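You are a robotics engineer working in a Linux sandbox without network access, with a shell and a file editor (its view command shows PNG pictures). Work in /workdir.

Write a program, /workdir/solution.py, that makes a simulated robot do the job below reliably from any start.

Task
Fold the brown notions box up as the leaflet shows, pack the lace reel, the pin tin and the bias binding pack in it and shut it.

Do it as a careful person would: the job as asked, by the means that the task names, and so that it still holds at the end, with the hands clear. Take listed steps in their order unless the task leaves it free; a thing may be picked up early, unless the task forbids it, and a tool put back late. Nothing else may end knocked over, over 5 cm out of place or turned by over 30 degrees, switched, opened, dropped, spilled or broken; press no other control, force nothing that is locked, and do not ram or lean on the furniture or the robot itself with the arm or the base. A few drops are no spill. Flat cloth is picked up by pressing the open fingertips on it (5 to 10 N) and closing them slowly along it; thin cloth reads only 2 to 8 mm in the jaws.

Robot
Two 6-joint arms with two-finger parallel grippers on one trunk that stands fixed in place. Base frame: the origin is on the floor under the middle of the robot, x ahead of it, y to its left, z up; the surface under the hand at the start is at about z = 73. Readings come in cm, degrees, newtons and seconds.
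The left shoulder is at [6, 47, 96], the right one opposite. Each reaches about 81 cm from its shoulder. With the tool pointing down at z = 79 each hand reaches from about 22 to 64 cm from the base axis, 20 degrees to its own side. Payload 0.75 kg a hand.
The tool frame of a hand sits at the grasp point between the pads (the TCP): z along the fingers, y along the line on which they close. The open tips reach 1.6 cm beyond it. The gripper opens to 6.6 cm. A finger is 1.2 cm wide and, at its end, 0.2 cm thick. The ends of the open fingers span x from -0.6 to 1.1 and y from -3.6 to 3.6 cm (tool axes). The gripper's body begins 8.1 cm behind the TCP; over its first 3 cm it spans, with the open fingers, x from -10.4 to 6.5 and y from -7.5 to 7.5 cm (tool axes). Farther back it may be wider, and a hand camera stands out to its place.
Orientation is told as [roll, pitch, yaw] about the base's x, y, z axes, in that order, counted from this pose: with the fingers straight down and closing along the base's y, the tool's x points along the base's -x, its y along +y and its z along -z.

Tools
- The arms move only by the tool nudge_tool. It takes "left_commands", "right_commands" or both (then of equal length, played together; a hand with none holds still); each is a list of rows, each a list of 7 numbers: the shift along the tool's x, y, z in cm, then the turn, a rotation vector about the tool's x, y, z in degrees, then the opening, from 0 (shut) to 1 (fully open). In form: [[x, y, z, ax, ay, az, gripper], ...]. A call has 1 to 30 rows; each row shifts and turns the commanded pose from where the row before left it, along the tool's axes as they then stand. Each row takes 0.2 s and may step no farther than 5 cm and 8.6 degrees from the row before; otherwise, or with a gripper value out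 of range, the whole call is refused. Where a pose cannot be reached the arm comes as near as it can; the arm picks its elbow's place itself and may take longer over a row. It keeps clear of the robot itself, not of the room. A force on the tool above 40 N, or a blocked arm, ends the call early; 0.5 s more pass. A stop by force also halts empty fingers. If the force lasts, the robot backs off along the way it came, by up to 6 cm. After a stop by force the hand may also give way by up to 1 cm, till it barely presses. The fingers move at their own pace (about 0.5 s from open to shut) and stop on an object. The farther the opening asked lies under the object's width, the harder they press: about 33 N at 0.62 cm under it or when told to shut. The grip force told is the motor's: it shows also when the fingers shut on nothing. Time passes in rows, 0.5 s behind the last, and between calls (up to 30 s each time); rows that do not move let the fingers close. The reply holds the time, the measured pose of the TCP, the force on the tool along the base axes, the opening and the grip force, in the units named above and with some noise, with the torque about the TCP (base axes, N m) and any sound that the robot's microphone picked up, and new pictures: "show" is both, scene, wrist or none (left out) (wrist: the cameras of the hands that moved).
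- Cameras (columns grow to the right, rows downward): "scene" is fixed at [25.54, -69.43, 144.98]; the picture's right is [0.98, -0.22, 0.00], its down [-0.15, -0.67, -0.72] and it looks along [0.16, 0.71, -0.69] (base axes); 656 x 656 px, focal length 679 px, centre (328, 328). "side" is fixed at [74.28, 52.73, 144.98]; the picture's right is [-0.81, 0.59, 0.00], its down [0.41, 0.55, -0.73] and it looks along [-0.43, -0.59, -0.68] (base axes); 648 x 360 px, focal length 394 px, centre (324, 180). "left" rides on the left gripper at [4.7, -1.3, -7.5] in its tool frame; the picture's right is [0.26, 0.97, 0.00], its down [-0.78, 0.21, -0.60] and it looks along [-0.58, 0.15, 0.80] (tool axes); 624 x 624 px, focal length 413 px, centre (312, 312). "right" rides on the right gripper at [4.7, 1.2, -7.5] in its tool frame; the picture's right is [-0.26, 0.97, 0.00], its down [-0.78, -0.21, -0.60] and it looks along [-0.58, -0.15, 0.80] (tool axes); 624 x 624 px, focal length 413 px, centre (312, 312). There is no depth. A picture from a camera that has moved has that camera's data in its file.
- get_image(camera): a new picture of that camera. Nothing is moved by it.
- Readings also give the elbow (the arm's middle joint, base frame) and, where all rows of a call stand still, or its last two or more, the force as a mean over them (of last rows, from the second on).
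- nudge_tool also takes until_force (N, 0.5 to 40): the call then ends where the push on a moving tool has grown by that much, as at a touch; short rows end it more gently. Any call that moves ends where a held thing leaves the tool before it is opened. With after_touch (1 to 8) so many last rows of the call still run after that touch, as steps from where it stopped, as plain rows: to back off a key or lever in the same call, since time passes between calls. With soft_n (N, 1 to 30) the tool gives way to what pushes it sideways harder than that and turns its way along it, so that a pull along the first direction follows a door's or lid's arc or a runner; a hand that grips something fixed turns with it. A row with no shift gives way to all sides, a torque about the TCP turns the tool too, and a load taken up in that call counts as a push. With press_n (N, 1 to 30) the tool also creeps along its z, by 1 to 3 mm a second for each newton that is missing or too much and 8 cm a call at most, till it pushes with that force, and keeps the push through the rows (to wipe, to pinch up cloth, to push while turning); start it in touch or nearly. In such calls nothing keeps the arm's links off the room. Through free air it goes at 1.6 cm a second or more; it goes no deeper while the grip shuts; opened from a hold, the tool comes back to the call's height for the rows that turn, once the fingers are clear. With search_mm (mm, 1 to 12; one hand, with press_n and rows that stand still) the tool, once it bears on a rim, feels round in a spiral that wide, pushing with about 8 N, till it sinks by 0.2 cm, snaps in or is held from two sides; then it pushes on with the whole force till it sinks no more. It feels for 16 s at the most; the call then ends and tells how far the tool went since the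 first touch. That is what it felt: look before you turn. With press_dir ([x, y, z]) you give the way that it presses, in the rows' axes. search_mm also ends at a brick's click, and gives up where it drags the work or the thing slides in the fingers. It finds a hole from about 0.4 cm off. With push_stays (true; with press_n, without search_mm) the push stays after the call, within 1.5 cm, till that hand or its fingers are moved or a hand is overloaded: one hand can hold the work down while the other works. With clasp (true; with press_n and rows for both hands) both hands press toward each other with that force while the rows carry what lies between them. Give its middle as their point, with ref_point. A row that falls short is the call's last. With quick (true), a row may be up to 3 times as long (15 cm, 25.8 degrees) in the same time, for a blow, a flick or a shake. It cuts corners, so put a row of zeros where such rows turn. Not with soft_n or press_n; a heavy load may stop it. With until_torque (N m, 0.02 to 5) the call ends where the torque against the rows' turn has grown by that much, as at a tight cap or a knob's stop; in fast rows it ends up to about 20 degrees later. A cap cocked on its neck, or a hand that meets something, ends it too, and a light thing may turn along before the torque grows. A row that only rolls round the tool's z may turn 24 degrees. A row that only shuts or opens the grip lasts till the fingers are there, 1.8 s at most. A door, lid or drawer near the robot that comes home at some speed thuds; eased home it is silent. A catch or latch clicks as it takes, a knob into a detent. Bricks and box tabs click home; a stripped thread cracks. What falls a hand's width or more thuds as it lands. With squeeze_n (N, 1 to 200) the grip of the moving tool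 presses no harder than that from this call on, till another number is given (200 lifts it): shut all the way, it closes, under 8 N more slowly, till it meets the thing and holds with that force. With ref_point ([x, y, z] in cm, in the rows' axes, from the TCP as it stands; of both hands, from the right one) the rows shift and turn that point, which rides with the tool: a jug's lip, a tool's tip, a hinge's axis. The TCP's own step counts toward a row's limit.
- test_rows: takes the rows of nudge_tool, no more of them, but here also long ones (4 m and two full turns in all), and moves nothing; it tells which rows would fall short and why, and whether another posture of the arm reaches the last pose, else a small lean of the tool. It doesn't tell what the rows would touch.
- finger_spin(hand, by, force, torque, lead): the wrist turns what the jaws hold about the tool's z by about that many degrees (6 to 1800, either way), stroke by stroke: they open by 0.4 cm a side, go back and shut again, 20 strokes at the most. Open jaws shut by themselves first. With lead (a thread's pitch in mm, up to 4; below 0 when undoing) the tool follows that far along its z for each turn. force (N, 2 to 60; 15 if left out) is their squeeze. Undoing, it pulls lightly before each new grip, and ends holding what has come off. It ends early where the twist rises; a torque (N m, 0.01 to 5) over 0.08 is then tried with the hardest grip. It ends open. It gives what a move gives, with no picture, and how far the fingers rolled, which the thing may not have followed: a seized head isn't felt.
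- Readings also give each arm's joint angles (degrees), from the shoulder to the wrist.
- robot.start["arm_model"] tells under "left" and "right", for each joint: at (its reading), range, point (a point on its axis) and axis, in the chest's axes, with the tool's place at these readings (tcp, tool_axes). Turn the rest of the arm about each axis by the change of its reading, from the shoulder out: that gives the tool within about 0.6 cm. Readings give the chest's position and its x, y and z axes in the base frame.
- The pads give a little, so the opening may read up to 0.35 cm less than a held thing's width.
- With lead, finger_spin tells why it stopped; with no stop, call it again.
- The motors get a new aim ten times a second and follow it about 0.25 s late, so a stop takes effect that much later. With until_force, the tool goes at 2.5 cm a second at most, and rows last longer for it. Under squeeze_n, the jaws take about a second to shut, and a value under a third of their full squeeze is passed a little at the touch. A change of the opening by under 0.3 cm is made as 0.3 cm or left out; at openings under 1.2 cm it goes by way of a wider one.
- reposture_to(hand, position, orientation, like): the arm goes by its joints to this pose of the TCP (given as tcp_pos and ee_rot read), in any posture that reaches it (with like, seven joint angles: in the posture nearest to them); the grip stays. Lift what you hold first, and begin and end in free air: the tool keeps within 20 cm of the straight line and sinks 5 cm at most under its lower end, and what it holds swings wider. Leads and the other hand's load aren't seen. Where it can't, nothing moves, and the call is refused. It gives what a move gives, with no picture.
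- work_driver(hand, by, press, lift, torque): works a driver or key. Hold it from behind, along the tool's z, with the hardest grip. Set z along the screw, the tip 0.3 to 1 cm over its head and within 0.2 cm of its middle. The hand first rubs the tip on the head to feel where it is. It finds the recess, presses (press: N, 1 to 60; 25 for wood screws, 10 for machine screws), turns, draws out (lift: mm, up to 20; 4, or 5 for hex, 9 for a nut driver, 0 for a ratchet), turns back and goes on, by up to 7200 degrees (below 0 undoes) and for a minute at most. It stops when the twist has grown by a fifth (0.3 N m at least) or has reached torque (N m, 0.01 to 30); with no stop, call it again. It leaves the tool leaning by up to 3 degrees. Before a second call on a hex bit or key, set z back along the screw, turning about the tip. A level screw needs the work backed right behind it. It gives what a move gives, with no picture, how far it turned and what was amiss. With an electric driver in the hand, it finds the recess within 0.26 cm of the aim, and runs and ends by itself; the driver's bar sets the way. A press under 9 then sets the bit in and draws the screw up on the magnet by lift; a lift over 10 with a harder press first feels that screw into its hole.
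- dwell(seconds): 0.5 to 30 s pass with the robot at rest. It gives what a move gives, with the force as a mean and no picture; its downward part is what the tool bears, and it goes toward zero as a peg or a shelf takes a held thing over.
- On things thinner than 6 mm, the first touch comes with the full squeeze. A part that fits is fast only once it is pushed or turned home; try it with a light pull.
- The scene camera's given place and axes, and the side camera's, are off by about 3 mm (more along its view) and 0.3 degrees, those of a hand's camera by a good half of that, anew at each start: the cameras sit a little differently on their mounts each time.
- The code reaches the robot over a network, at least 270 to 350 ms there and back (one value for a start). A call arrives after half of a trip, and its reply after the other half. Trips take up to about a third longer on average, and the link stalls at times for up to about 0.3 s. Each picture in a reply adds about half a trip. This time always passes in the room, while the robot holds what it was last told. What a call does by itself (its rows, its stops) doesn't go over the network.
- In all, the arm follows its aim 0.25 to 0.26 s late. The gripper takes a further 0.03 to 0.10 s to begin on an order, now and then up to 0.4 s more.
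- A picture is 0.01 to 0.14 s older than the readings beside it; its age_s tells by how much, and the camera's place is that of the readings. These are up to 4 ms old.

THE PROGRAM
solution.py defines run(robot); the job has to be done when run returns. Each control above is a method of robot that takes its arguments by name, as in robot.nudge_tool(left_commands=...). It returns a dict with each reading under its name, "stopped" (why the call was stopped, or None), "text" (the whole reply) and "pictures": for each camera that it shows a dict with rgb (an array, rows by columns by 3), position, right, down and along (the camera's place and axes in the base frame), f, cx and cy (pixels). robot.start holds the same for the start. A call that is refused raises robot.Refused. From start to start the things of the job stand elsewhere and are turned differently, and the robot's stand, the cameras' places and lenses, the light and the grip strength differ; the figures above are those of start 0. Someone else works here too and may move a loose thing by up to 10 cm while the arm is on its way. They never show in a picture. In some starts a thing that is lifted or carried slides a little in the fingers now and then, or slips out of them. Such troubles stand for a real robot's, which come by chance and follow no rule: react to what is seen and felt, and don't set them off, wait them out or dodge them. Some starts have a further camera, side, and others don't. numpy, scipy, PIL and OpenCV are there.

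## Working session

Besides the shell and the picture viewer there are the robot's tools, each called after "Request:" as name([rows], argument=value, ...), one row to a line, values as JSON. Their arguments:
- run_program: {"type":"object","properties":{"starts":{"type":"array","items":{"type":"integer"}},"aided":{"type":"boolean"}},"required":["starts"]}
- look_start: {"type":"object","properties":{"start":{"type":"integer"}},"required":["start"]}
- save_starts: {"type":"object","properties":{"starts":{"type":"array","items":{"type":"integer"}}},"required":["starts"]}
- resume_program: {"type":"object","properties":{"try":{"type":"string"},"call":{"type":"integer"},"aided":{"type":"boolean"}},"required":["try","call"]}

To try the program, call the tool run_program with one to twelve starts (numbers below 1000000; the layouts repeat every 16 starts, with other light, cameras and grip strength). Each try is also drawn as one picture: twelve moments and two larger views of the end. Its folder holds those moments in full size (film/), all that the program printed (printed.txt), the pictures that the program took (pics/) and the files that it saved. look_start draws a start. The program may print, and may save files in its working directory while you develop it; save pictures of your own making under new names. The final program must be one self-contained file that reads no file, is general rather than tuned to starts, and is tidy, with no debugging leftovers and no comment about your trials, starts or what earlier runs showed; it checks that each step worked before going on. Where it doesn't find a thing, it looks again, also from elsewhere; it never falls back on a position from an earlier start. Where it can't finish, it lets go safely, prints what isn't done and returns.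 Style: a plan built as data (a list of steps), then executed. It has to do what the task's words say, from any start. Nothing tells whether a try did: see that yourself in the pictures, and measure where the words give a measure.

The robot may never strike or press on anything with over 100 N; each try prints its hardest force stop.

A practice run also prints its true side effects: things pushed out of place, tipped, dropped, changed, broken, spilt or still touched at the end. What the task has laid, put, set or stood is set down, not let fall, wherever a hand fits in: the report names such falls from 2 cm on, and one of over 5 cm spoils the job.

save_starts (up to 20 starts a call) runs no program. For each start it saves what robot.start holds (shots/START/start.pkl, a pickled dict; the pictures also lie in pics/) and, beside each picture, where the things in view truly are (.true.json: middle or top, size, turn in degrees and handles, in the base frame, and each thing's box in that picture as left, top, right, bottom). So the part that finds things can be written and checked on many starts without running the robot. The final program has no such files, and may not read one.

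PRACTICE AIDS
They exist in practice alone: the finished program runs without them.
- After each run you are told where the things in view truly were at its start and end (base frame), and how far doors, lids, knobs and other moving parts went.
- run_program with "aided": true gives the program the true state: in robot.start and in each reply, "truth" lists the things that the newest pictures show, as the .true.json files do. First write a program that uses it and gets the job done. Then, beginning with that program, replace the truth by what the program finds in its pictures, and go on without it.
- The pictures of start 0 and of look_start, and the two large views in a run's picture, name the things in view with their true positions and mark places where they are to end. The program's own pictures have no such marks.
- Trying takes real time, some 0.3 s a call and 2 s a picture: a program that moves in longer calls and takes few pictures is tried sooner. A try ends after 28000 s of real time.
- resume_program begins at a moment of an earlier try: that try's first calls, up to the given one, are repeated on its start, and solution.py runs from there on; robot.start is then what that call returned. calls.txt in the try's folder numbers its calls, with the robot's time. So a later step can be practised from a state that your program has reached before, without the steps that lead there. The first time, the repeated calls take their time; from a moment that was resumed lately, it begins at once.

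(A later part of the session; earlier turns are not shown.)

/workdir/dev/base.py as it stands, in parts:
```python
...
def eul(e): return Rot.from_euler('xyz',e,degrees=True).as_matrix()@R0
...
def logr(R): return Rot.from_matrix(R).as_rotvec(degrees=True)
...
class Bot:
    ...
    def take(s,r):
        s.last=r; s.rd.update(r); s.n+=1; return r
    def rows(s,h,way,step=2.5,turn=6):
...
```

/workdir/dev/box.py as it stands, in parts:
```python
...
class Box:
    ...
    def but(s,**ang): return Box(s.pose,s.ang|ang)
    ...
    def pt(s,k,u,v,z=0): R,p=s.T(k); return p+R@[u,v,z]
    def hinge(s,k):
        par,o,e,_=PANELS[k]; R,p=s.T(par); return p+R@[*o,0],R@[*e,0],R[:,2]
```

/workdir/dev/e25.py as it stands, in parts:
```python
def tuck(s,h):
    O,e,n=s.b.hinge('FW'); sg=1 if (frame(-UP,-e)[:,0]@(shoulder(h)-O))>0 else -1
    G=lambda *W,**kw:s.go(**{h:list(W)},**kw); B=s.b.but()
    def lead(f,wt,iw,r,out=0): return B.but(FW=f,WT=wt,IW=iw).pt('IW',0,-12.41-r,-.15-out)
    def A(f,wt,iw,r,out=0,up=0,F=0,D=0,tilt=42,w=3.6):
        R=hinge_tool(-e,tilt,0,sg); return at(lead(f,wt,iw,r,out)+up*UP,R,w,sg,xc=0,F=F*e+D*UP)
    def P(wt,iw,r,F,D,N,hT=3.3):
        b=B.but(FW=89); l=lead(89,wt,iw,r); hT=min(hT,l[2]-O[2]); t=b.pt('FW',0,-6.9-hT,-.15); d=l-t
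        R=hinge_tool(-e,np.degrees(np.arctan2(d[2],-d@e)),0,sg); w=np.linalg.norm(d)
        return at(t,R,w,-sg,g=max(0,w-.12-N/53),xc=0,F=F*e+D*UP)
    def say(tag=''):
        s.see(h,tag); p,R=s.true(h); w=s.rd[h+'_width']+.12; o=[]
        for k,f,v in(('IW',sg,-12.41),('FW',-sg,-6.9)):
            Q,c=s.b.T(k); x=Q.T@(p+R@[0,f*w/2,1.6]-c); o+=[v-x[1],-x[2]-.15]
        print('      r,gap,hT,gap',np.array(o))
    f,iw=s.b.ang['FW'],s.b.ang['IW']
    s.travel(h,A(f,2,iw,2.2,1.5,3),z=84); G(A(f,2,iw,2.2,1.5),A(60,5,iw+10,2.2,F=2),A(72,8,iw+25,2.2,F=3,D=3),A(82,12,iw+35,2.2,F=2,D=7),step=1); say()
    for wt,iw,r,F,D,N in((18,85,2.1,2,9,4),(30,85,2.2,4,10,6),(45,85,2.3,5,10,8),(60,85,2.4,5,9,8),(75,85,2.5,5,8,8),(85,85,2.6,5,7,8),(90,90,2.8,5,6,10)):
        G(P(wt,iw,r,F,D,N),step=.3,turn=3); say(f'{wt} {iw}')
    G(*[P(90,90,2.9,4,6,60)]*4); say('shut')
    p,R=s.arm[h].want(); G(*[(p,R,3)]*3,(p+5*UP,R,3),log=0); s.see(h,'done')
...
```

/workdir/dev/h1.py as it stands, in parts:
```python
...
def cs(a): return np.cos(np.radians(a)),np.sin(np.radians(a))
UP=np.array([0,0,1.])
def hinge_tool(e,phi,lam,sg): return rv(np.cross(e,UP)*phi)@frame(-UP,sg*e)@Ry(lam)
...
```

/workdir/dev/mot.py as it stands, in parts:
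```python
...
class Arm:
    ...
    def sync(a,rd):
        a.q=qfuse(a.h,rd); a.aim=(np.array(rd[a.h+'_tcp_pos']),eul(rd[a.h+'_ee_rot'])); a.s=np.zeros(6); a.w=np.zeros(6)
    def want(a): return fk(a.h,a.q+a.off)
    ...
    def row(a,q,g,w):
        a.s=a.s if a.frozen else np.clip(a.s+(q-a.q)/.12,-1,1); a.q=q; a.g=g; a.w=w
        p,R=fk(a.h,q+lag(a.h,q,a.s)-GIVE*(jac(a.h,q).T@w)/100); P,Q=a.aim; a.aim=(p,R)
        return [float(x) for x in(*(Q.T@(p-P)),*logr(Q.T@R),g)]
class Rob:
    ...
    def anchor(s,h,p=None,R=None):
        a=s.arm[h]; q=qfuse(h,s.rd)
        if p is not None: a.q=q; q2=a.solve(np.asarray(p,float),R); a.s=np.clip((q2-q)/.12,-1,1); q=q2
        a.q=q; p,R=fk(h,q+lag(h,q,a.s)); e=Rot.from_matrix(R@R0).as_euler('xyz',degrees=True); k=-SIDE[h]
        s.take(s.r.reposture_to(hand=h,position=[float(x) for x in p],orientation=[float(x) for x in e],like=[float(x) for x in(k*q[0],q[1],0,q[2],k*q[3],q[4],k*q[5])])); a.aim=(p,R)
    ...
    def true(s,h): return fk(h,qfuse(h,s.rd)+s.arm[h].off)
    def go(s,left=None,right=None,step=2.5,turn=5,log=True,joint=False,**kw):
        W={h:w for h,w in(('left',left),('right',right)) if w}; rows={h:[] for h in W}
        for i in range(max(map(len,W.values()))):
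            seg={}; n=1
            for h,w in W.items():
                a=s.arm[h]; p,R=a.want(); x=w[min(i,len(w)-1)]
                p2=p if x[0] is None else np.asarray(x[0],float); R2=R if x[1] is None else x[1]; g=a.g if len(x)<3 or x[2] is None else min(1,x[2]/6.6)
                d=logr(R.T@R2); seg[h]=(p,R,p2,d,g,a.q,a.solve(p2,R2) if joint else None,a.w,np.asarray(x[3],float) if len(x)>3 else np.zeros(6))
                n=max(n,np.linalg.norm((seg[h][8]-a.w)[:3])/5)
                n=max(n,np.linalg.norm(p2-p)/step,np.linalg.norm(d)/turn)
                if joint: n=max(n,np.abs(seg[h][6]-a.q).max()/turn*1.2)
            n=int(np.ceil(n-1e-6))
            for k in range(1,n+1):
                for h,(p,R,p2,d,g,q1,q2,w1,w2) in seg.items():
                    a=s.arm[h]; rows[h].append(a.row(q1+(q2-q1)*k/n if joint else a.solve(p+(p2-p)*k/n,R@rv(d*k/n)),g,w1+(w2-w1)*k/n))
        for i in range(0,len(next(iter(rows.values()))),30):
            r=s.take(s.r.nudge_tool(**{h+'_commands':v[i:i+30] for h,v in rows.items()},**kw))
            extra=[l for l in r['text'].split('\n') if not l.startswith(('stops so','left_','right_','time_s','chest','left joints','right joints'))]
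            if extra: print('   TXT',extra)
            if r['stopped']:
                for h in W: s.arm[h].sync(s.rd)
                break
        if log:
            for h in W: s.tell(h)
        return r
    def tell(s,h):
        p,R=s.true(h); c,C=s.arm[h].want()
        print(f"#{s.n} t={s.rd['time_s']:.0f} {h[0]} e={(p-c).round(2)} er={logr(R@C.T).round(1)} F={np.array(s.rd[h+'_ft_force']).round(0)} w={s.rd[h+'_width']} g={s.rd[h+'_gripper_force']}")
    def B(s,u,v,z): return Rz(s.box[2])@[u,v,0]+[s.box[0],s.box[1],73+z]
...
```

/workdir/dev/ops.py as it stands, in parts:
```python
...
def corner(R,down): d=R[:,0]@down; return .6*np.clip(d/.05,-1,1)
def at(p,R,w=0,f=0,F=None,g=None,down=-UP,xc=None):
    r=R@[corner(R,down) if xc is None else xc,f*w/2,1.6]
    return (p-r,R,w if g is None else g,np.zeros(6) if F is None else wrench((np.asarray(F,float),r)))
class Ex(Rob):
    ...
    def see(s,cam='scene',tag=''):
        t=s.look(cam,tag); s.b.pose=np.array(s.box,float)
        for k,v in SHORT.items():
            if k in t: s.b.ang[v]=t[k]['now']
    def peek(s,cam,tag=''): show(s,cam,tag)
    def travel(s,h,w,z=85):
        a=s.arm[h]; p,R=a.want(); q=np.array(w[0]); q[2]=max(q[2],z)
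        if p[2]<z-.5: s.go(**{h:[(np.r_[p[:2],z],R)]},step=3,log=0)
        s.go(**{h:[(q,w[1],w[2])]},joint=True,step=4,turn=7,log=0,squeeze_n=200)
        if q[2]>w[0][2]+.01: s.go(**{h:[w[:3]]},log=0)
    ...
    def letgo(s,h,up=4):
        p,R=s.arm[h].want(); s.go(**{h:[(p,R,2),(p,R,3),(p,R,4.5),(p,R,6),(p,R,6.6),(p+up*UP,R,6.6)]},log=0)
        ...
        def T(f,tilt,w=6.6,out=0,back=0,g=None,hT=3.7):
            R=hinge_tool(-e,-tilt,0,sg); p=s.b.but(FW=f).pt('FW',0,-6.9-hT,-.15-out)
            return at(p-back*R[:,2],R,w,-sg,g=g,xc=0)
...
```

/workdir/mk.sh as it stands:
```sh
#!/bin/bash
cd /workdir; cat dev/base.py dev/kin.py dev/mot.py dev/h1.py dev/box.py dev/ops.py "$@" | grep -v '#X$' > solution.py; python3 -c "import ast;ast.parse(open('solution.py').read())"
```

Request:
resume_program(try="053_start9", call=179, aided=true)

```text
start 9: the program ran to its end; ended at 346 s after 23 calls; force stops 0; side effects: notions box lid is still touched; picture: runs/055_start9/film.png
truly, at the start (base frame, cm): brown notions box middle [44.6, -11.6, 73.1], turned 3.0 degrees; lace reel middle [44.2, 34.4, 73.9], turned -4.0 degrees; brown notions box inside top [44.6, -11.4, 73.3], turned 3.0 degrees; pin tin middle [34.6, -34.6, 73.9], turned 95.0 degrees; bias binding pack middle [32.8, 25.2, 73.8], turned -43.0 degrees; brown notions box left front ear middle [34.0, -21.6, 73.1], turned to -0.0 degrees (shut 90.0, open 0.0); brown notions box left side middle [33.5, -12.1, 73.1], turned to 0.0 degrees (shut 90.0, open 0.0); brown notions box front wall middle [45.0, -20.9, 73.1], turned to -0.0 degrees (shut 90.0, open 0.0); brown notions box wall top middle [45.1, -23.6, 73.1], turned to -0.0 degrees (shut 90.0, open 0.0);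 brown notions box inner wall middle [45.3, -26.3, 73.1], turned to 0.0 degrees (shut 90.0, open 0.0); brown notions box lid flap middle [43.4, 14.9, 73.1], turned to 0.0 degrees (shut 90.0, open 0.0); brown notions box left back ear middle [33.1, -2.8, 73.1], turned to 0.0 degrees (shut 90.0, open 0.0); brown notions box back wall middle [44.2, -2.3, 73.1], turned to -0.0 degrees (shut 90.0, open 0.0); brown notions box left lid wing middle [33.8, 6.4, 73.1], turned to 0.0 degrees (shut 90.0, open 0.0); brown notions box lid middle [43.8, 6.5, 73.1], turned to -0.0 degrees (shut 90.0, open 0.0); brown notions box right front ear middle [56.1, -20.6, 73.1], turned to -0.0 degrees (shut 90.0, open 0.0)
truly, at the end (base frame, cm): brown notions box middle [38.8, -18.3, 73.2], turned -1.0 degrees; lace reel middle [44.2, 34.4, 73.9], turned -4.0 degrees; brown notions box inside top [38.8, -18.1, 73.3], turned -1.0 degrees; pin tin middle [55.9, -42.2, 73.9], turned 95.0 degrees; bias binding pack middle [32.8, 25.2, 73.8], turned -43.0 degrees; brown notions box inner wall middle [38.7, -26.2, 78.7], turned to 70.8 degrees (shut 90.0, open 0.0); brown notions box lid middle [39.1, -0.2, 73.1], turned to 0.0 degrees (shut 90.0, open 0.0); brown notions box wall top middle [38.7, -28.2, 77.3], turned to 29.1 degrees (shut 90.0, open 0.0); brown notions box lid flap middle [39.2, 8.2, 73.1], turned to 0.1 degrees (shut 90.0, open 0.0); brown notions box front wall middle [38.7, -26.7, 75.1], turned to 52.0 degrees (shut 90.0, open 0.0); brown notions box left front ear middle [32.6, -25.2, 75.9], turned to 81.4 degrees (shut 90.0, open 0.0); brown notions box right front ear middle [44.8, -25.4, 75.9], turned to 82.0 degrees (shut 90.0, open 0.0); brown notions box right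 lid wing middle [49.1, 0.0, 73.2], turned to 0.1 degrees (shut 90.0, open 0.0); brown notions box left lid wing middle [29.1, 0.3, 73.2], turned to 0.1 degrees (shut 90.0, open 0.0); brown notions box back wall middle [39.0, -9.0, 73.2], turned to -0.1 degrees (shut 90.0, open 0.0); brown notions box left side middle [29.9, -18.2, 75.5], turned to 82.2 degrees (shut 90.0, open 0.0)
truly, parts that move: brown notions box left front ear turns from 90 (shut) to 0 (open) degrees: -0 at the start, -0 to 93.7 on the way, 81.4 at the end; brown notions box left side turns from 90 (shut) to 0 (open) degrees: 0 at the start, 0 to 87.7 on the way, 82.2 at the end; brown notions box front wall turns from 90 (shut) to 0 (open) degrees: -0 at the start, -0 to 91.2 on the way, 52 at the end; brown notions box wall top turns from 90 (shut) to 0 (open) degrees: -0 at the start, -0 to 58.7 on the way, 29.1 at the end; brown notions box inner wall turns from 90 (shut) to 0 (open) degrees: 0 at the start, 0 to 122.5 on the way, 70.8 at the end; brown notions box lid flap turns from 90 (shut) to 0 (open) degrees: 0 at the start, 0 to 0.1 on the way, 0.1 at the end; brown notions box left back ear turns from 90 (shut) to 0 (open) degrees: 0 at the start, 0 to 0 on the way, 0 at the end; brown notions box back wall turns from 90 (shut) to 0 (open) degrees: -0 at the start, -0.1 to -0 on the way, -0.1 at the end
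#4 t=326 r e=[-0.18  0.11 -0.18] er=[-0.1  0.4  0.2] F=[-3. -2.  9.] w=3.64 g=2.7
    [5] [38.8, -18.3, 73.1] -1.0 0 LS=78 LF=89 RF=89 FW=89 WT=10 IW=75
      r,gap,hT,gap [ 1.69 -0.    3.33  0.9 ]
#6 t=328 r e=[-0.15 -0.14  0.21] er=[ 0.1 -0.2  0.6] F=[-6. -7.  9.] w=2.91 g=2.4
   18 85 [7] [38.8, -18.3, 73.1] -1.0 0 LS=80 LF=94 RF=94 FW=91 WT=13 IW=84
      r,gap,hT,gap [ 1.77 -0.01  3.51  0.26]
#8 t=330 r e=[-0.04 -0.01  0.46] er=[ 0.5 -0.1  0.3] F=[-6. -8. 15.] w=2.65 g=1.9
   30 85 [9] [38.8, -18.3, 73.1] -1.0 0 LS=80 RS=80 LF=93 RF=93 FW=91 WT=13 IW=89
      r,gap,hT,gap [ 2.07 -0.05  3.78  0.06]
#10 t=333 r e=[0.05 0.01 0.5 ] er=[ 0.5  0.  -0.2] F=[ -9. -13.  26.] w=2.42 g=5.0
   45 85 [11] [38.8, -18.3, 73.1] -1.0 0 LS=82 RS=82 LF=91 RF=91 FW=91 WT=15 IW=103
      r,gap,hT,gap [ 2.26 -0.04  3.79  0.06]
#12 t=335 r e=[0.09 0.07 0.59] er=[ 0.4 -0.2 -0.2] F=[-11. -13.  25.] w=2.21 g=13.4
   60 85 [13] [38.8, -18.3, 73.1] -1.0 0 LS=84 RS=84 LF=91 RF=91 FW=91 WT=22 IW=109
      r,gap,hT,gap [ 2.41 -0.07  3.88  0.05]
#14 t=337 r e=[0.11 0.16 0.94] er=[ 0.3 -0.6  0.4] F=[-6. -9. 31.] w=1.95 g=24.1
   75 85 [15] [38.8, -18.3, 73.1] -1.0 0 LS=85 RS=85 LF=91 RF=91 FW=91 WT=26 IW=115
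      r,gap,hT,gap [ 2.36 -0.05  3.64  0.04]
#16 t=339 r e=[0.12 0.2  1.03] er=[ 0.2 -0.8  0.5] F=[-8. -9. 33.] w=1.69 g=27.1
   85 85 [17] [38.8, -18.3, 73.1] -1.0 0 LS=86 RS=86 LF=91 RF=91 FW=90 WT=32 IW=119
      r,gap,hT,gap [ 2.35 -0.03  3.38  0.04]
#18 t=341 r e=[0.18 0.07 0.66] er=[ 0.  -0.5  0.2] F=[-1. -7. 23.] w=1.01 g=15.4
   90 90 [19] [38.8, -18.3, 73.1] -1.0 0 LS=87 RS=87 LF=90 RF=90 FW=91 WT=54 IW=122
      r,gap,hT,gap [2.56 0.02 2.67 0.05]
#20 t=343 r e=[ 0.18 -0.03  0.46] er=[-0.  -0.4  0.2] F=[ 1. -4. 22.] w=0.78 g=30.2
   shut [21] [38.8, -18.3, 73.2] -1.0 0 LS=88 RS=88 LF=90 RF=90 FW=91 WT=59 IW=121
      r,gap,hT,gap [ 2.79 -0.07  2.37  0.03]
   done [23] [38.8, -18.3, 73.2] -1.0 0 LS=82 LF=81 RF=82 FW=52 WT=29 IW=71
```

```bash
cd /workdir
cat > dev/e26.py <<'E'
def deep(s,h,lam=0,sg=-1):
    O,e,n=s.b.hinge('WT'); O=O+.15*n; A=s.arm[h]; G=lambda *W,**kw:s.go(**{h:list(W)},log=0,**kw)
    def P(phi,w,x,z,g=None,F=0):
        R=hinge_tool(e,phi,lam,sg); return at(O+x*e+z*UP,R,w,-sg,g=g,F=F*e,down=-UP if phi<0 else hinge_tool(e,phi,0,sg)[:,2])
    def tips():
        p,R=s.true(h); w=s.rd[h+'_width']; return np.array([((x:=p+R@[corner(R,-UP),f*sg*w/2,1.6]-O)@e,x[2]) for f in(-1,1)])
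    def say(tag): print('  ',tag,tips().round(2).tolist(),s.rd[h+'_ft_force'],s.rd[h+'_width'],s.rd[h+'_gripper_force']); s.peek(h)
    def press(F,*W,**kw): G(*W,press_n=F,press_dir=[float(x) for x in W[len(W)//2][1].T@-UP],push_stays=True,**kw)
    x=-.7
    s.travel(h,P(0,6.6,x,3.5),z=76); G(P(0,6.6,x,.3),step=1); A.frozen=True
    press(15,*[P(0,6.6,x,.3)]*5); say('planted')
    press(18,*[P(0,w,x,.3,F=-4) for w in np.linspace(6,3,6)],squeeze_n=200); say('closing')
    press(20,*[P(0,w,x,.3,F=-4) for w in np.linspace(2.6,1.7,3)]); say('closed')
    press(20,*[P(0,1.55,x,.3,g=1.25,F=-6)]*4,squeeze_n=12); say('squeezed')
    for fs,w in(((3,6,9,12),1.4),((16,20,24,28),1.2),((32,36,40,44,48,52),1.)):
        press(20,*[P(f,w,x,.3+.2*cs(f)[1],g=0,F=-6) for f in fs]); say('roll')
    press(20,*[P(52,.8,x+.3,.45,g=0,F=-6)]*6,squeeze_n=200); say('full')
    press(15,*[P(f,.8,x+.3,.3+.2*cs(f)[1],g=0,F=-4) for f in(45,38,31,24,17,10)]); say('back')
    A.frozen=False; G(*[P(10,3,-1.3,.6)]*3,P(10,5,-2,5)); s.anchor(h); s.see(h,'done')
def run(robot):
    b=Ex(robot,9,[38.7,-18.3,-1],dict(LS=82,RS=82,LF=80,RF=80,WT=1,IW=30),['right'])
    deep(b,'right')
E
sed -i 's/F=-4/F=4/g; s/F=-6/F=6/g' dev/e26.py; grep -n "F=F\*e" dev/ops.py | head -3; ./mk.sh dev/e26.py; sed -n 166,170p runs/053_start9/calls.txt
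```

```text
46:            R=hinge_tool(e,phi,lam,sg); return at(O+x*e+z*UP,R,w,f*sg,g=g,F=F*e,down=-UP if phi<0 else hinge_tool(e,phi,0,sg)[:,2])
166 297.4 s nudge_tool
167 298.4 s reposture_to
168 298.8 s get_image
169 299.9 s nudge_tool
170 301.2 s nudge_tool
```

Request:
resume_program(try="053_start9", call=168, aided=true)

```text
start 9: the program ran to its end; ended at 329 s after 24 calls; force stops 0; side effects: notions box lid is still touched; picture: runs/056_start9/film.png
truly, at the start (base frame, cm): brown notions box middle [44.6, -11.6, 73.1], turned 3.0 degrees; lace reel middle [44.2, 34.4, 73.9], turned -4.0 degrees; brown notions box inside top [44.6, -11.4, 73.3], turned 3.0 degrees; pin tin middle [34.6, -34.6, 73.9], turned 95.0 degrees; bias binding pack middle [32.8, 25.2, 73.8], turned -43.0 degrees; brown notions box left front ear middle [34.0, -21.6, 73.1], turned to -0.0 degrees (shut 90.0, open 0.0); brown notions box left side middle [33.5, -12.1, 73.1], turned to 0.0 degrees (shut 90.0, open 0.0); brown notions box front wall middle [45.0, -20.9, 73.1], turned to -0.0 degrees (shut 90.0, open 0.0); brown notions box wall top middle [45.1, -23.6, 73.1], turned to -0.0 degrees (shut 90.0, open 0.0); brown notions box inner wall middle [45.3, -26.3, 73.1], turned to 0.0 degrees (shut 90.0, open 0.0); brown notions box lid flap middle [43.4, 14.9, 73.1], turned to 0.0 degrees (shut 90.0, open 0.0); brown notions box left back ear middle [33.1, -2.8, 73.1], turned to 0.0 degrees (shut 90.0, open 0.0); brown notions box back wall middle [44.2, -2.3, 73.1], turned to -0.0 degrees (shut 90.0, open 0.0); brown notions box left lid wing middle [33.8, 6.4, 73.1], turned to 0.0 degrees (shut 90.0, open 0.0); brown notions box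 lid middle [43.8, 6.5, 73.1], turned to -0.0 degrees (shut 90.0, open 0.0); brown notions box right front ear middle [56.1, -20.6, 73.1], turned to -0.0 degrees (shut 90.0, open 0.0)
truly, at the end (base frame, cm): brown notions box middle [38.8, -18.3, 73.2], turned -1.0 degrees; lace reel middle [44.2, 34.4, 73.9], turned -4.0 degrees; brown notions box inside top [38.8, -18.1, 73.3], turned -1.0 degrees; pin tin middle [55.9, -42.2, 73.9], turned 95.0 degrees; bias binding pack middle [32.8, 25.2, 73.8], turned -43.0 degrees; brown notions box lid middle [39.1, -0.2, 73.1], turned to 0.0 degrees (shut 90.0, open 0.0); brown notions box inner wall middle [38.5, -30.8, 76.0], turned to 39.6 degrees (shut 90.0, open 0.0); brown notions box lid flap middle [39.2, 8.2, 73.1], turned to 0.1 degrees (shut 90.0, open 0.0); brown notions box wall top middle [38.5, -30.3, 73.4], turned to 42.5 degrees (shut 90.0, open 0.0); brown notions box front wall middle [38.6, -27.6, 73.2], turned to -0.0 degrees (shut 90.0, open 0.0); brown notions box left front ear middle [32.5, -25.2, 75.9], turned to 80.8 degrees (shut 90.0, open 0.0); brown notions box right front ear middle [44.7, -25.5, 75.9], turned to 80.4 degrees (shut 90.0, open 0.0); brown notions box right lid wing middle [49.1, -0.1, 73.2], turned to 0.1 degrees (shut 90.0, open 0.0); brown notions box left lid wing middle [29.1, 0.3, 73.2], turned to 0.1 degrees (shut 90.0, open 0.0); brown notions box back wall middle [38.9, -9.0, 73.2], turned to -0.0 degrees (shut 90.0, open 0.0); brown notions box right back ear middle [48.2, -9.2, 75.5], turned to -6.8 degrees (shut 90.0, open 0.0)
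truly, parts that move: brown notions box left front ear turns from 90 (shut) to 0 (open) degrees: -0 at the start, -0 to 80.8 on the way, 80.8 at the end; brown notions box left side turns from 90 (shut) to 0 (open) degrees: 0 at the start, 0 to 82.3 on the way, 82.2 at the end; brown notions box front wall turns from 90 (shut) to 0 (open) degrees: -0 at the start, -0.1 to 0.3 on the way, -0 at the end; brown notions box wall top turns from 90 (shut) to 0 (open) degrees: -0 at the start, -0 to 78.3 on the way, 42.5 at the end; brown notions box inner wall turns from 90 (shut) to 0 (open) degrees: 0 at the start, 0 to 74.5 on the way, 39.6 at the end; brown notions box lid flap turns from 90 (shut) to 0 (open) degrees: 0 at the start, 0 to 0.1 on the way, 0.1 at the end; brown notions box left back ear turns from 90 (shut) to 0 (open) degrees: 0 at the start, 0 to 0 on the way, 0 at the end; brown notions box back wall turns from 90 (shut) to 0 (open) degrees: -0 at the start, -0 to -0 on the way, -0 at the end
   planted [[-0.82, -0.03], [5.71, -0.06]] [-4.0, -4.7, 17.8] 6.53 0.1
    [5] [38.7, -18.3, 73.2] -1.0 0 LF=81 RF=80 RB=-7 WT=1 IW=30
   closing [[-0.6, -0.04], [2.36, -0.06]] [-11.0, -11.1, 22.5] 2.96 0.1
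    [7] [38.7, -18.3, 73.2] -1.0 0 LF=81 RF=80 RB=-7 WT=9 IW=56
   closed [[-0.58, -0.02], [1.03, -0.04]] [-12.8, -12.2, 25.8] 1.61 0.0
    [9] [38.7, -18.3, 73.2] -1.0 0 LS=82 LF=81 RF=80 WT=13 IW=69
   squeezed [[-0.58, -0.03], [0.87, -0.03]] [-8.3, -13.1, 23.9] 1.46 7.8
    [11] [38.7, -18.3, 73.2] -1.0 0 LS=82 LF=81 RF=80 WT=12 IW=74
   roll [[-0.55, 0.02], [0.72, 0.28]] [-6.6, -12.6, 17.5] 1.3 10.3
    [13] [38.7, -18.3, 73.2] -1.0 0 LS=82 LF=81 RF=80 WT=35 IW=68
   roll [[-0.45, 0.08], [0.43, 0.54]] [-5.8, -12.5, 18.8] 0.99 8.2
    [15] [38.7, -18.3, 73.2] -1.0 0 LS=82 LF=81 RF=80 WT=57 IW=62
   roll [[0.12, 0.34], [0.31, 0.59]] [-8.6, -17.3, 23.9] 0.31 11.0
    [17] [38.7, -18.3, 73.1] -1.0 0 LS=82 LF=81 RF=80 WT=76 IW=68
   full [[0.12, 0.39], [0.26, 0.57]] [-5.8, -12.2, 24.6] 0.23 29.7
    [19] [38.8, -18.3, 73.1] -1.0 0 LS=82 LF=81 RF=80 WT=78 IW=67
   back [[0.41, 0.27], [0.61, 0.31]] [-1.0, -7.3, 21.6] 0.21 30.1
    [21] [38.8, -18.3, 73.2] -1.0 0 LS=82 LF=81 RF=80 WT=43 IW=59
   done [24] [38.8, -18.3, 73.2] -1.0 0 LF=81 RF=80 RB=-7 WT=42 IW=40
```

```bash
cd /workdir
python3 - <<'E'
s=open('/workdir/dev/e25.py').read()
s=s[:s.index("    f,iw=s.b.ang")]+'''    def T(f,tilt,w=6.,out=0,back=0,hT=3.5,F=0):
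        R=hinge_tool(-e,tilt,0,sg); p=B.but(FW=f).pt('FW',0,-6.9-hT,-.15-out)
        return at(p-back*R[:,2],R,w,-sg,xc=0,F=F*e)
    f=s.b.ang['FW']
    s.travel(h,T(f,35,out=1.2,back=6,hT=4.2),z=84); G(T(f,35,out=1.2,hT=4.2),T(60,38,hT=3.9,F=2),T(75,40,F=4),T(88,42,5,F=5),step=1); say()
    for wt,iw,r,F,D,N in((50,48,3,5,3,2),(60,58,3,5,6,3),(70,68,3,5,7,5),(78,77,3,5,7,6),(85,85,3.1,5,7,8),(90,90,3.3,5,7,10)):
        G(P(wt,iw,r,F,D,N),step=.4,turn=3); say(f'{wt} {iw}')
    G(*[P(90,90,3.4,4,6,60)]*4); say('shut')
    p,R=s.arm[h].want(); G(*[(p,R,3)]*3,(p+5*UP,R,3),log=0); s.see(h,'done')
def carry(s,h,sg=-1):
    O,e,n=s.b.hinge('FW'); G=lambda *W,**kw:s.go(**{h:list(W)},**kw)
    def P(f,rel,g=0,up=0):
        b=s.b.but(FW=f,WT=rel/2,IW=rel/2); z=hinge_tool(e,f+rel-90,0,sg)[:,2]
        return at(b.pt('IW',0,-12.4-2.5)+up*UP,hinge_tool(e,f+rel-90,0,sg),g=g,down=z)
    s.travel(h,P(0,82,4,4),z=78); G(P(0,82,4),*[P(0,82)]*4)
    G(P(15,80),P(30,74),P(45,66),step=1,squeeze_n=200); s.peek(h,'carry')
    G(P(60,58),P(75,52),P(90,48),step=1); s.peek(h,'carry')
    G(P(75,58),P(60,70),P(47,80),step=1,log=0); s.letgo(h); s.see(h,'done')
def run(robot):
    b=Ex(robot,9,[38.8,-18.3,-1],dict(LS=82,RS=82,LF=80,RF=80,FW=0,WT=42,IW=40),['right'])
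    carry(b,'right'); tuck(b,'right')
'''
open('/workdir/dev/e27.py','w').write(s)
E
./mk.sh dev/e27.py; tail -1 runs/056_start9/calls.txt
```

```text
192 328.5 s get_image
```

Request:
resume_program(try="056_start9", call=192, aided=true)

```text
start 9: the program ran to its end; ended at 371 s after 30 calls; force stops 0; side effects: notions box front is still touched; notions box roll is still touched; notions box inner is still touched; notions box lid is still touched; picture: runs/057_start9/film.png
truly, at the start (base frame, cm): brown notions box middle [44.6, -11.6, 73.1], turned 3.0 degrees; lace reel middle [44.2, 34.4, 73.9], turned -4.0 degrees; brown notions box inside top [44.6, -11.4, 73.3], turned 3.0 degrees; pin tin middle [34.6, -34.6, 73.9], turned 95.0 degrees; bias binding pack middle [32.8, 25.2, 73.8], turned -43.0 degrees; brown notions box left front ear middle [34.0, -21.6, 73.1], turned to -0.0 degrees (shut 90.0, open 0.0); brown notions box left side middle [33.5, -12.1, 73.1], turned to 0.0 degrees (shut 90.0, open 0.0); brown notions box front wall middle [45.0, -20.9, 73.1], turned to -0.0 degrees (shut 90.0, open 0.0); brown notions box wall top middle [45.1, -23.6, 73.1], turned to -0.0 degrees (shut 90.0, open 0.0); brown notions box inner wall middle [45.3, -26.3, 73.1], turned to 0.0 degrees (shut 90.0, open 0.0); brown notions box lid flap middle [43.4, 14.9, 73.1], turned to 0.0 degrees (shut 90.0, open 0.0); brown notions box left back ear middle [33.1, -2.8, 73.1], turned to 0.0 degrees (shut 90.0, open 0.0); brown notions box back wall middle [44.2, -2.3, 73.1], turned to -0.0 degrees (shut 90.0, open 0.0); brown notions box left lid wing middle [33.8, 6.4, 73.1], turned to 0.0 degrees (shut 90.0, open 0.0);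 brown notions box lid middle [43.8, 6.5, 73.1], turned to -0.0 degrees (shut 90.0, open 0.0); brown notions box right front ear middle [56.1, -20.6, 73.1], turned to -0.0 degrees (shut 90.0, open 0.0)
truly, at the end (base frame, cm): brown notions box middle [38.7, -18.0, 76.0], turned -1.0 degrees; lace reel middle [44.2, 34.4, 73.9], turned -4.0 degrees; brown notions box inside top [38.7, -17.8, 76.1], turned -1.0 degrees; pin tin middle [55.9, -42.2, 73.9], turned 95.0 degrees; bias binding pack middle [32.8, 25.2, 73.8], turned -43.0 degrees; brown notions box inner wall middle [38.5, -23.6, 82.4], turned to 105.5 degrees (shut 90.0, open 0.0); brown notions box front wall middle [38.5, -25.3, 80.0], turned to 61.8 degrees (shut 90.0, open 0.0); brown notions box wall top middle [38.5, -25.9, 82.7], turned to 13.2 degrees (shut 90.0, open 0.0); brown notions box lid middle [39.1, -0.2, 73.2], turned to 12.1 degrees (shut 90.0, open 0.0); brown notions box left front ear middle [32.7, -23.8, 80.1], turned to 87.1 degrees (shut 90.0, open 0.0); brown notions box lid flap middle [39.3, 8.1, 73.1], turned to 0.4 degrees (shut 90.0, open 0.0); brown notions box right front ear middle [44.3, -24.1, 80.1], turned to 87.1 degrees (shut 90.0, open 0.0); brown notions box right lid wing middle [49.1, -0.2, 73.2], turned to 0.1 degrees (shut 90.0, open 0.0); brown notions box left lid wing middle [29.1, 0.3, 73.2], turned to 0.1 degrees (shut 90.0, open 0.0); brown notions box left side middle [29.9, -17.2, 78.3], turned to 88.3 degrees (shut 90.0, open 0.0); brown notions box right side middle [47.4, -17.6, 78.3], turned to 88.3 degrees (shut 90.0, open 0.0)
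truly, parts that move: brown notions box left front ear turns from 90 (shut) to 0 (open) degrees: -0 at the start, -0 to 96 on the way, 87.1 at the end; brown notions box left side turns from 90 (shut) to 0 (open) degrees: 0 at the start, 0 to 88.3 on the way, 88.3 at the end; brown notions box front wall turns from 90 (shut) to 0 (open) degrees: -0 at the start, -0.1 to 81.8 on the way, 61.8 at the end; brown notions box wall top turns from 90 (shut) to 0 (open) degrees: -0 at the start, -0 to 78.3 on the way, 13.2 at the end; brown notions box inner wall turns from 90 (shut) to 0 (open) degrees: 0 at the start, 0 to 105.5 on the way, 105.5 at the end; brown notions box lid flap turns from 90 (shut) to 0 (open) degrees: 0 at the start, 0 to 0.4 on the way, 0.4 at the end; brown notions box left back ear turns from 90 (shut) to 0 (open) degrees: 0 at the start, 0 to 0 on the way, 0 at the end; brown notions box back wall turns from 90 (shut) to 0 (open) degrees: -0 at the start, -0 to 4.1 on the way, 0.9 at the end
#3 t=334 r e=[ 0.02  0.   -0.08] er=[ 0.2 -0.1 -0. ] F=[3. 1. 5.] w=0.18 g=30.2
#4 t=336 r e=[ 0.02 -1.11 -0.11] er=[-0.9  0.8 -0.7] F=[-10. -11.   4.] w=0.18 g=30.2
   carry [5] [38.8, -18.2, 74.4] -1.0 8 LS=82 LF=81 RF=80 FW=8 WT=56 IW=42 BW=4 LID=4
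#6 t=339 r e=[ 0.24 -0.61  0.06] er=[-0.1  0.4 -0.8] F=[ -8. -12.   4.] w=0.18 g=30.2
   carry [7] [38.9, -18.3, 73.3] -1.0 1 LS=80 RS=80 LF=88 RF=88 FW=82 WT=34 IW=22
   done [10] [38.9, -18.3, 73.2] -1.0 0 LS=80 LF=81 RF=80 FW=40 WT=42 IW=39
#13 t=353 r e=[ 0.05 -0.93 -0.31] er=[-1.  -0.1 -0.1] F=[ -4. -12.   4.] w=5.33 g=18.7
    [14] [39.1, -18.2, 73.3] 0.0 2 LS=79 LF=82 RF=82 FW=61 WT=31 IW=45 BW=2
      r,gap,hT,gap [ 4.72 -2.22  3.4  -0.28]
#15 t=356 r e=[ 0.19 -0.92 -0.34] er=[-0.4 -0.3  0.1] F=[ 2. -9. -0.] w=4.63 g=26.3
   50 48 [16] [39.2, -18.1, 73.3] 0.0 1 LS=78 LF=82 RF=82 FW=61 WT=24 IW=72 BW=1
      r,gap,hT,gap [ 4.62 -2.18  3.27 -0.08]
#17 t=358 r e=[ 0.13 -0.34 -0.36] er=[-0.1  0.   0.3] F=[-3. -8.  3.] w=4.47 g=27.0
   60 58 [18] [39.1, -18.1, 73.2] 0.0 0 LS=78 RS=78 LF=91 RF=90 FW=72 WT=20 IW=81
      r,gap,hT,gap [ 4.46 -2.33  3.09  0.19]
#19 t=361 r e=[ 0.09 -0.02 -0.05] er=[-0.1 -0.1  0.3] F=[-5. -9. 10.] w=4.34 g=30.2
   70 68 [20] [39.1, -18.1, 73.1] -1.0 0 LS=82 RS=82 LF=96 RF=95 FW=77 WT=18 IW=89
      r,gap,hT,gap [ 4.47 -2.34  3.11  0.33]
#21 t=362 r e=[0.13 0.3  0.5 ] er=[ 0.1 -0.6  0.3] F=[ 0. -3. 23.] w=4.32 g=29.1
   78 77 [22] [39.1, -18.1, 73.1] -1.0 0 LS=83 RS=83 LF=96 RF=95 FW=77 WT=16 IW=91
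      r,gap,hT,gap [ 4.5  -2.37  3.01  0.35]
#23 t=364 r e=[0.12 0.35 0.35] er=[ 0.1 -0.6  0.2] F=[ 1. -2. 18.] w=4.19 g=24.7
   85 85 [24] [39.1, -18.1, 73.2] -1.0 0 LS=87 RS=87 LF=88 RF=88 FW=74 WT=17 IW=101
      r,gap,hT,gap [ 4.77 -2.36  2.51  0.59]
#25 t=366 r e=[0.12 0.69 0.57] er=[ 0.5 -0.7  0.2] F=[ 2.  0. 20.] w=4.11 g=29.1
   90 90 [26] [39.1, -18.1, 73.2] -1.0 0 LS=88 RS=88 LF=88 RF=88 FW=74 WT=15 IW=104
      r,gap,hT,gap [ 4.87 -2.33  2.33  0.53]
#27 t=368 r e=[0.13 0.71 0.53] er=[ 0.5 -0.8  0.3] F=[ 2.  1. 17.] w=4.06 g=26.3
   shut [28] [39.1, -18.1, 73.2] -1.0 0 LS=88 RS=88 LF=88 RF=88 FW=75 WT=15 IW=105
      r,gap,hT,gap [ 4.94 -2.34  2.18  0.53]
   done [30] [38.7, -18.0, 76.0] -1.0 14 LS=88 RS=88 LF=87 RF=87 FW=62 WT=13 IW=106 LID=12
```

```bash
cd /workdir; python3 - <<'E'
s=open('/workdir/dev/e27.py').read()
a=s.index("    f=s.b.ang['FW']"); b=s.index("    for wt,iw,r,F,D,N in((50")
s=s[:a]+'''    f,wt,iw=[s.b.ang[k] for k in('FW','WT','IW')]; K=dict(w=4.4,tilt=38)
    s.travel(h,A(f,wt,iw,3,1.5,3,**K),z=84); G(A(f,wt,iw,3,1.5,**K),A(55,wt+2,iw+2,3,F=1,**K),A(70,wt+5,iw+5,3,F=2,D=2,**K),A(84,wt+8,iw+8,3,F=3,D=3,**K),step=1); say()
'''+s[b:]
s=s[:s.index('def run')]+'''def run(robot):
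    b=Ex(robot,9,[38.9,-18.3,-1],dict(LS=80,RS=80,LF=80,RF=80,FW=40,WT=42,IW=39),['right'])
    tuck(b,'right')
'''
s=s.replace("((50,48,3,5,3,2),(60","((55,53,3,5,4,2),(62")
open('/workdir/dev/e28.py','w').write(s)
E
./mk.sh dev/e28.py
```

```text
(no output)
```

Request:
resume_program(try="057_start9", call=202, aided=true)

```text
start 9: the program ran to its end; ended at 375 s after 21 calls; force stops 0; side effects: none; picture: runs/058_start9/film.png
truly, at the start (base frame, cm): brown notions box middle [44.6, -11.6, 73.1], turned 3.0 degrees; lace reel middle [44.2, 34.4, 73.9], turned -4.0 degrees; brown notions box inside top [44.6, -11.4, 73.3], turned 3.0 degrees; pin tin middle [34.6, -34.6, 73.9], turned 95.0 degrees; bias binding pack middle [32.8, 25.2, 73.8], turned -43.0 degrees; brown notions box left front ear middle [34.0, -21.6, 73.1], turned to -0.0 degrees (shut 90.0, open 0.0); brown notions box left side middle [33.5, -12.1, 73.1], turned to 0.0 degrees (shut 90.0, open 0.0); brown notions box front wall middle [45.0, -20.9, 73.1], turned to -0.0 degrees (shut 90.0, open 0.0); brown notions box wall top middle [45.1, -23.6, 73.1], turned to -0.0 degrees (shut 90.0, open 0.0); brown notions box inner wall middle [45.3, -26.3, 73.1], turned to 0.0 degrees (shut 90.0, open 0.0); brown notions box lid flap middle [43.4, 14.9, 73.1], turned to 0.0 degrees (shut 90.0, open 0.0); brown notions box left back ear middle [33.1, -2.8, 73.1], turned to 0.0 degrees (shut 90.0, open 0.0); brown notions box back wall middle [44.2, -2.3, 73.1], turned to -0.0 degrees (shut 90.0, open 0.0); brown notions box left lid wing middle [33.8, 6.4, 73.1], turned to 0.0 degrees (shut 90.0, open 0.0); brown notions box lid middle [43.8, 6.5, 73.1],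 turned to -0.0 degrees (shut 90.0, open 0.0); brown notions box right front ear middle [56.1, -20.6, 73.1], turned to -0.0 degrees (shut 90.0, open 0.0)
truly, at the end (base frame, cm): brown notions box middle [39.4, -18.2, 73.1], turned 0.0 degrees; lace reel middle [44.2, 34.4, 73.9], turned -4.0 degrees; brown notions box inside top [39.4, -18.1, 73.3], turned 0.0 degrees; pin tin middle [55.9, -42.2, 73.9], turned 95.0 degrees; bias binding pack middle [32.8, 25.2, 73.8], turned -43.0 degrees; brown notions box inner wall middle [39.4, -26.1, 78.9], turned to 48.5 degrees (shut 90.0, open 0.0); brown notions box lid middle [39.4, -0.1, 73.2], turned to -0.3 degrees (shut 90.0, open 0.0); brown notions box wall top middle [39.4, -28.1, 77.2], turned to 46.6 degrees (shut 90.0, open 0.0); brown notions box lid flap middle [39.4, 8.2, 73.2], turned to 0.6 degrees (shut 90.0, open 0.0); brown notions box front wall middle [39.4, -26.7, 75.0], turned to 50.9 degrees (shut 90.0, open 0.0); brown notions box left front ear middle [33.3, -25.3, 75.9], turned to 81.1 degrees (shut 90.0, open 0.0); brown notions box right front ear middle [45.4, -25.2, 75.9], turned to 81.8 degrees (shut 90.0, open 0.0); brown notions box left lid wing middle [29.4, 0.2, 73.2], turned to 0.1 degrees (shut 90.0, open 0.0); brown notions box right lid wing middle [49.4, 0.2, 73.2], turned to 0.1 degrees (shut 90.0, open 0.0); brown notions box back wall middle [39.4, -8.9, 73.2], turned to 0.2 degrees (shut 90.0, open 0.0); brown notions box left side middle [30.4, -18.2, 75.5], turned to 82.3 degrees (shut 90.0, open 0.0)
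truly, parts that move: brown notions box left front ear turns from 90 (shut) to 0 (open) degrees: -0 at the start, -0 to 107.2 on the way, 81.1 at the end; brown notions box left side turns from 90 (shut) to 0 (open) degrees: 0 at the start, 0 to 88.7 on the way, 82.3 at the end; brown notions box front wall turns from 90 (shut) to 0 (open) degrees: -0 at the start, -0 to 90.8 on the way, 50.9 at the end; brown notions box wall top turns from 90 (shut) to 0 (open) degrees: -0 at the start, -0 to 82.9 on the way, 46.6 at the end; brown notions box inner wall turns from 90 (shut) to 0 (open) degrees: 0 at the start, 0 to 85.5 on the way, 48.5 at the end; brown notions box lid flap turns from 90 (shut) to 0 (open) degrees: 0 at the start, 0 to 0.6 on the way, 0.6 at the end; brown notions box left back ear turns from 90 (shut) to 0 (open) degrees: 0 at the start, 0 to 0 on the way, 0 at the end; brown notions box back wall turns from 90 (shut) to 0 (open) degrees: -0 at the start, -0 to 4.1 on the way, 0.2 at the end
#4 t=354 r e=[-0.1  -0.06 -0.01] er=[-0.2  0.3  0.1] F=[-7. -7. 10.] w=4.5 g=3.7
    [5] [38.9, -18.3, 73.1] -1.0 0 LS=82 RS=82 LF=107 RF=106 FW=80 WT=52 IW=47
      r,gap,hT,gap [3.36 0.02 2.67 0.03]
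   TXT ['stopped in row 7 (right hand): the held thing left the tool; the commanded pose is now the measured one']
#6 t=358 r e=[0. 0. 0.] er=[0. 0. 0.] F=[2. 1. 0.] w=3.72 g=2.0
   55 53 [7] [39.0, -18.3, 73.2] -1.0 1 LS=84 RS=85 LF=93 RF=93 FW=90 WT=53 IW=53
      r,gap,hT,gap [ 3.    0.15  3.48 -0.03]
#8 t=360 r e=[0.08 0.16 0.22] er=[-0.  -0.2 -0.3] F=[-7. -8.  5.] w=3.38 g=2.2
   62 58 [9] [39.1, -18.1, 73.1] -1.0 0 LS=85 RS=85 LF=95 RF=95 FW=91 WT=56 IW=60
      r,gap,hT,gap [ 2.78 -0.06  3.52  0.16]
   TXT ['stopped in row 3 (right hand): the held thing left the tool; the commanded pose is now the measured one']
#10 t=362 r e=[0. 0. 0.] er=[0. 0. 0.] F=[-0. -1.  2.] w=2.7 g=1.5
   70 68 [11] [39.0, -17.2, 73.1] -1.0 0 LS=87 LF=93 RF=93 FW=90 WT=68 IW=66
      r,gap,hT,gap [ 2.55 -0.06  3.33  0.11]
   TXT ['stopped in row 5 (right hand): the held thing left the tool; the commanded pose is now the measured one']
#12 t=365 r e=[0. 0. 0.] er=[0. 0. 0.] F=[ 0. -0.  2.] w=1.98 g=2.2
   78 77 [13] [39.0, -16.7, 73.2] 0.0 0 LS=88 LF=90 RF=90 FW=88 WT=82 IW=72
      r,gap,hT,gap [ 2.35 -0.08  2.84  0.15]
#14 t=367 r e=[-0.01  1.6   0.93] er=[ 1.3 -1.4  1.2] F=[ 2.  3. 17.] w=1.46 g=9.9
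   85 85 [15] [39.0, -16.6, 73.1] 0.0 0 LS=89 LF=90 RF=90 FW=89 WT=83 IW=82
      r,gap,hT,gap [ 2.22 -0.03  2.77  0.05]
#16 t=369 r e=[-0.01  1.85  1.26] er=[ 1.3 -1.4  1.2] F=[-1.  2. 22.] w=1.38 g=30.0
   90 90 [17] [39.0, -16.6, 73.1] 0.0 0 LS=89 LF=90 RF=90 FW=89 WT=82 IW=85
      r,gap,hT,gap [ 2.22 -0.06  2.76  0.03]
#18 t=371 r e=[-0.    1.85  1.36] er=[ 1.3 -1.4  1.2] F=[-4. -0. 25.] w=1.35 g=30.0
   shut [19] [39.0, -16.6, 73.1] 0.0 0 LS=89 LF=90 RF=90 FW=89 WT=81 IW=86
      r,gap,hT,gap [ 2.23 -0.05  2.76  0.  ]
   done [21] [39.4, -18.2, 73.1] 0.0 0 LS=82 LF=81 RF=82 FW=51 WT=47 IW=48
```

```bash
cd /workdir; python3 - <<'E'
s=open('/workdir/dev/mot.py').read()
old=s[s.index("        for i in range(0,len(next(iter(rows.values()))),30):"):s.index("        if log:\n            for h in W: s.tell(h)")]
new='''        i=0; N=len(next(iter(rows.values())))
        while i<N:
            cm={}
            for h in W:
                cm[h]=[]; P,Q=s.arm[h].aim
                for p,R,g in rows[h][i:i+30]: cm[h].append([float(x) for x in(*(Q.T@(p-P)),*logr(Q.T@R),g)]); P,Q=p,R
                s.arm[h].aim=(P,Q)
            r=s.take(s.r.nudge_tool(**{h+'_commands':v for h,v in cm.items()},**kw))
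            extra=[l for l in r['text'].split('\\n') if not l.startswith(('stops so','left_','right_','time_s','chest','left joints','right joints'))]
            if extra: print('   TXT',extra)
            if r['stopped'] and 'held thing left' in r['stopped']:
                k=int(r['text'].split('stopped in row ')[1].split()[0]); i=min(i+k,N-1)
                for h in W: s.arm[h].aim=(np.array(s.rd[h+'_tcp_pos']),eul(s.rd[h+'_ee_rot']))
                continue
            if r['stopped']:
                for h in W: s.arm[h].sync(s.rd)
                break
            i+=30
'''
s=s.replace(old,new)
s=s.replace("; P,Q=a.aim; a.aim=(p,R)\n        return [float(x) for x in(*(Q.T@(p-P)),*logr(Q.T@R),g)]","\n        return p,R,g")
open('/workdir/dev/mot.py','w').write(s)
s=open('/workdir/dev/e28.py').read()
a=s.index("    for wt,iw,r,F,D,N in(("); b=s.index("    p,R=s.arm[h].want(); G(*[(p,R,3)]")
s=s[:a]+'''    for wt,iw,r,F,D,N in((55,55,3.5,5,3,2),(60,65,3.6,5,4,3),(65,78,3.7,5,4,5),(68,92,3.7,5,3,6),(70,110,3.7,4,0,15)):
        G(P(wt,iw,r,F,D,N),step=.4,turn=3); say(f'{wt} {iw}')
    G(*[P(70,110,3.7,3,0,60)]*4); say('shut')
    G(*[P(90,90,3.7,3,14,60)]*4); say('down')
'''+s[b:]
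s=s.replace("print('      r,gap,hT,gap',np.array(o))","print('      r,gap,hT,gap',np.array(o),'left',s.rd['left_tcp_pos'],s.rd['left_ft_force'])")
s=s.replace("iw,3,1.5","iw,3.4,1.5").replace("+2,3,F","+2,3.4,F").replace("+5,3,F","+5,3.4,F").replace("+8,3,F","+8,3.4,F").replace("w=4.4,tilt=38","w=4.6,tilt=36")
open('/workdir/dev/e28.py','w').write(s)
E
./mk.sh dev/e28.py
```

```text
(no output)
```

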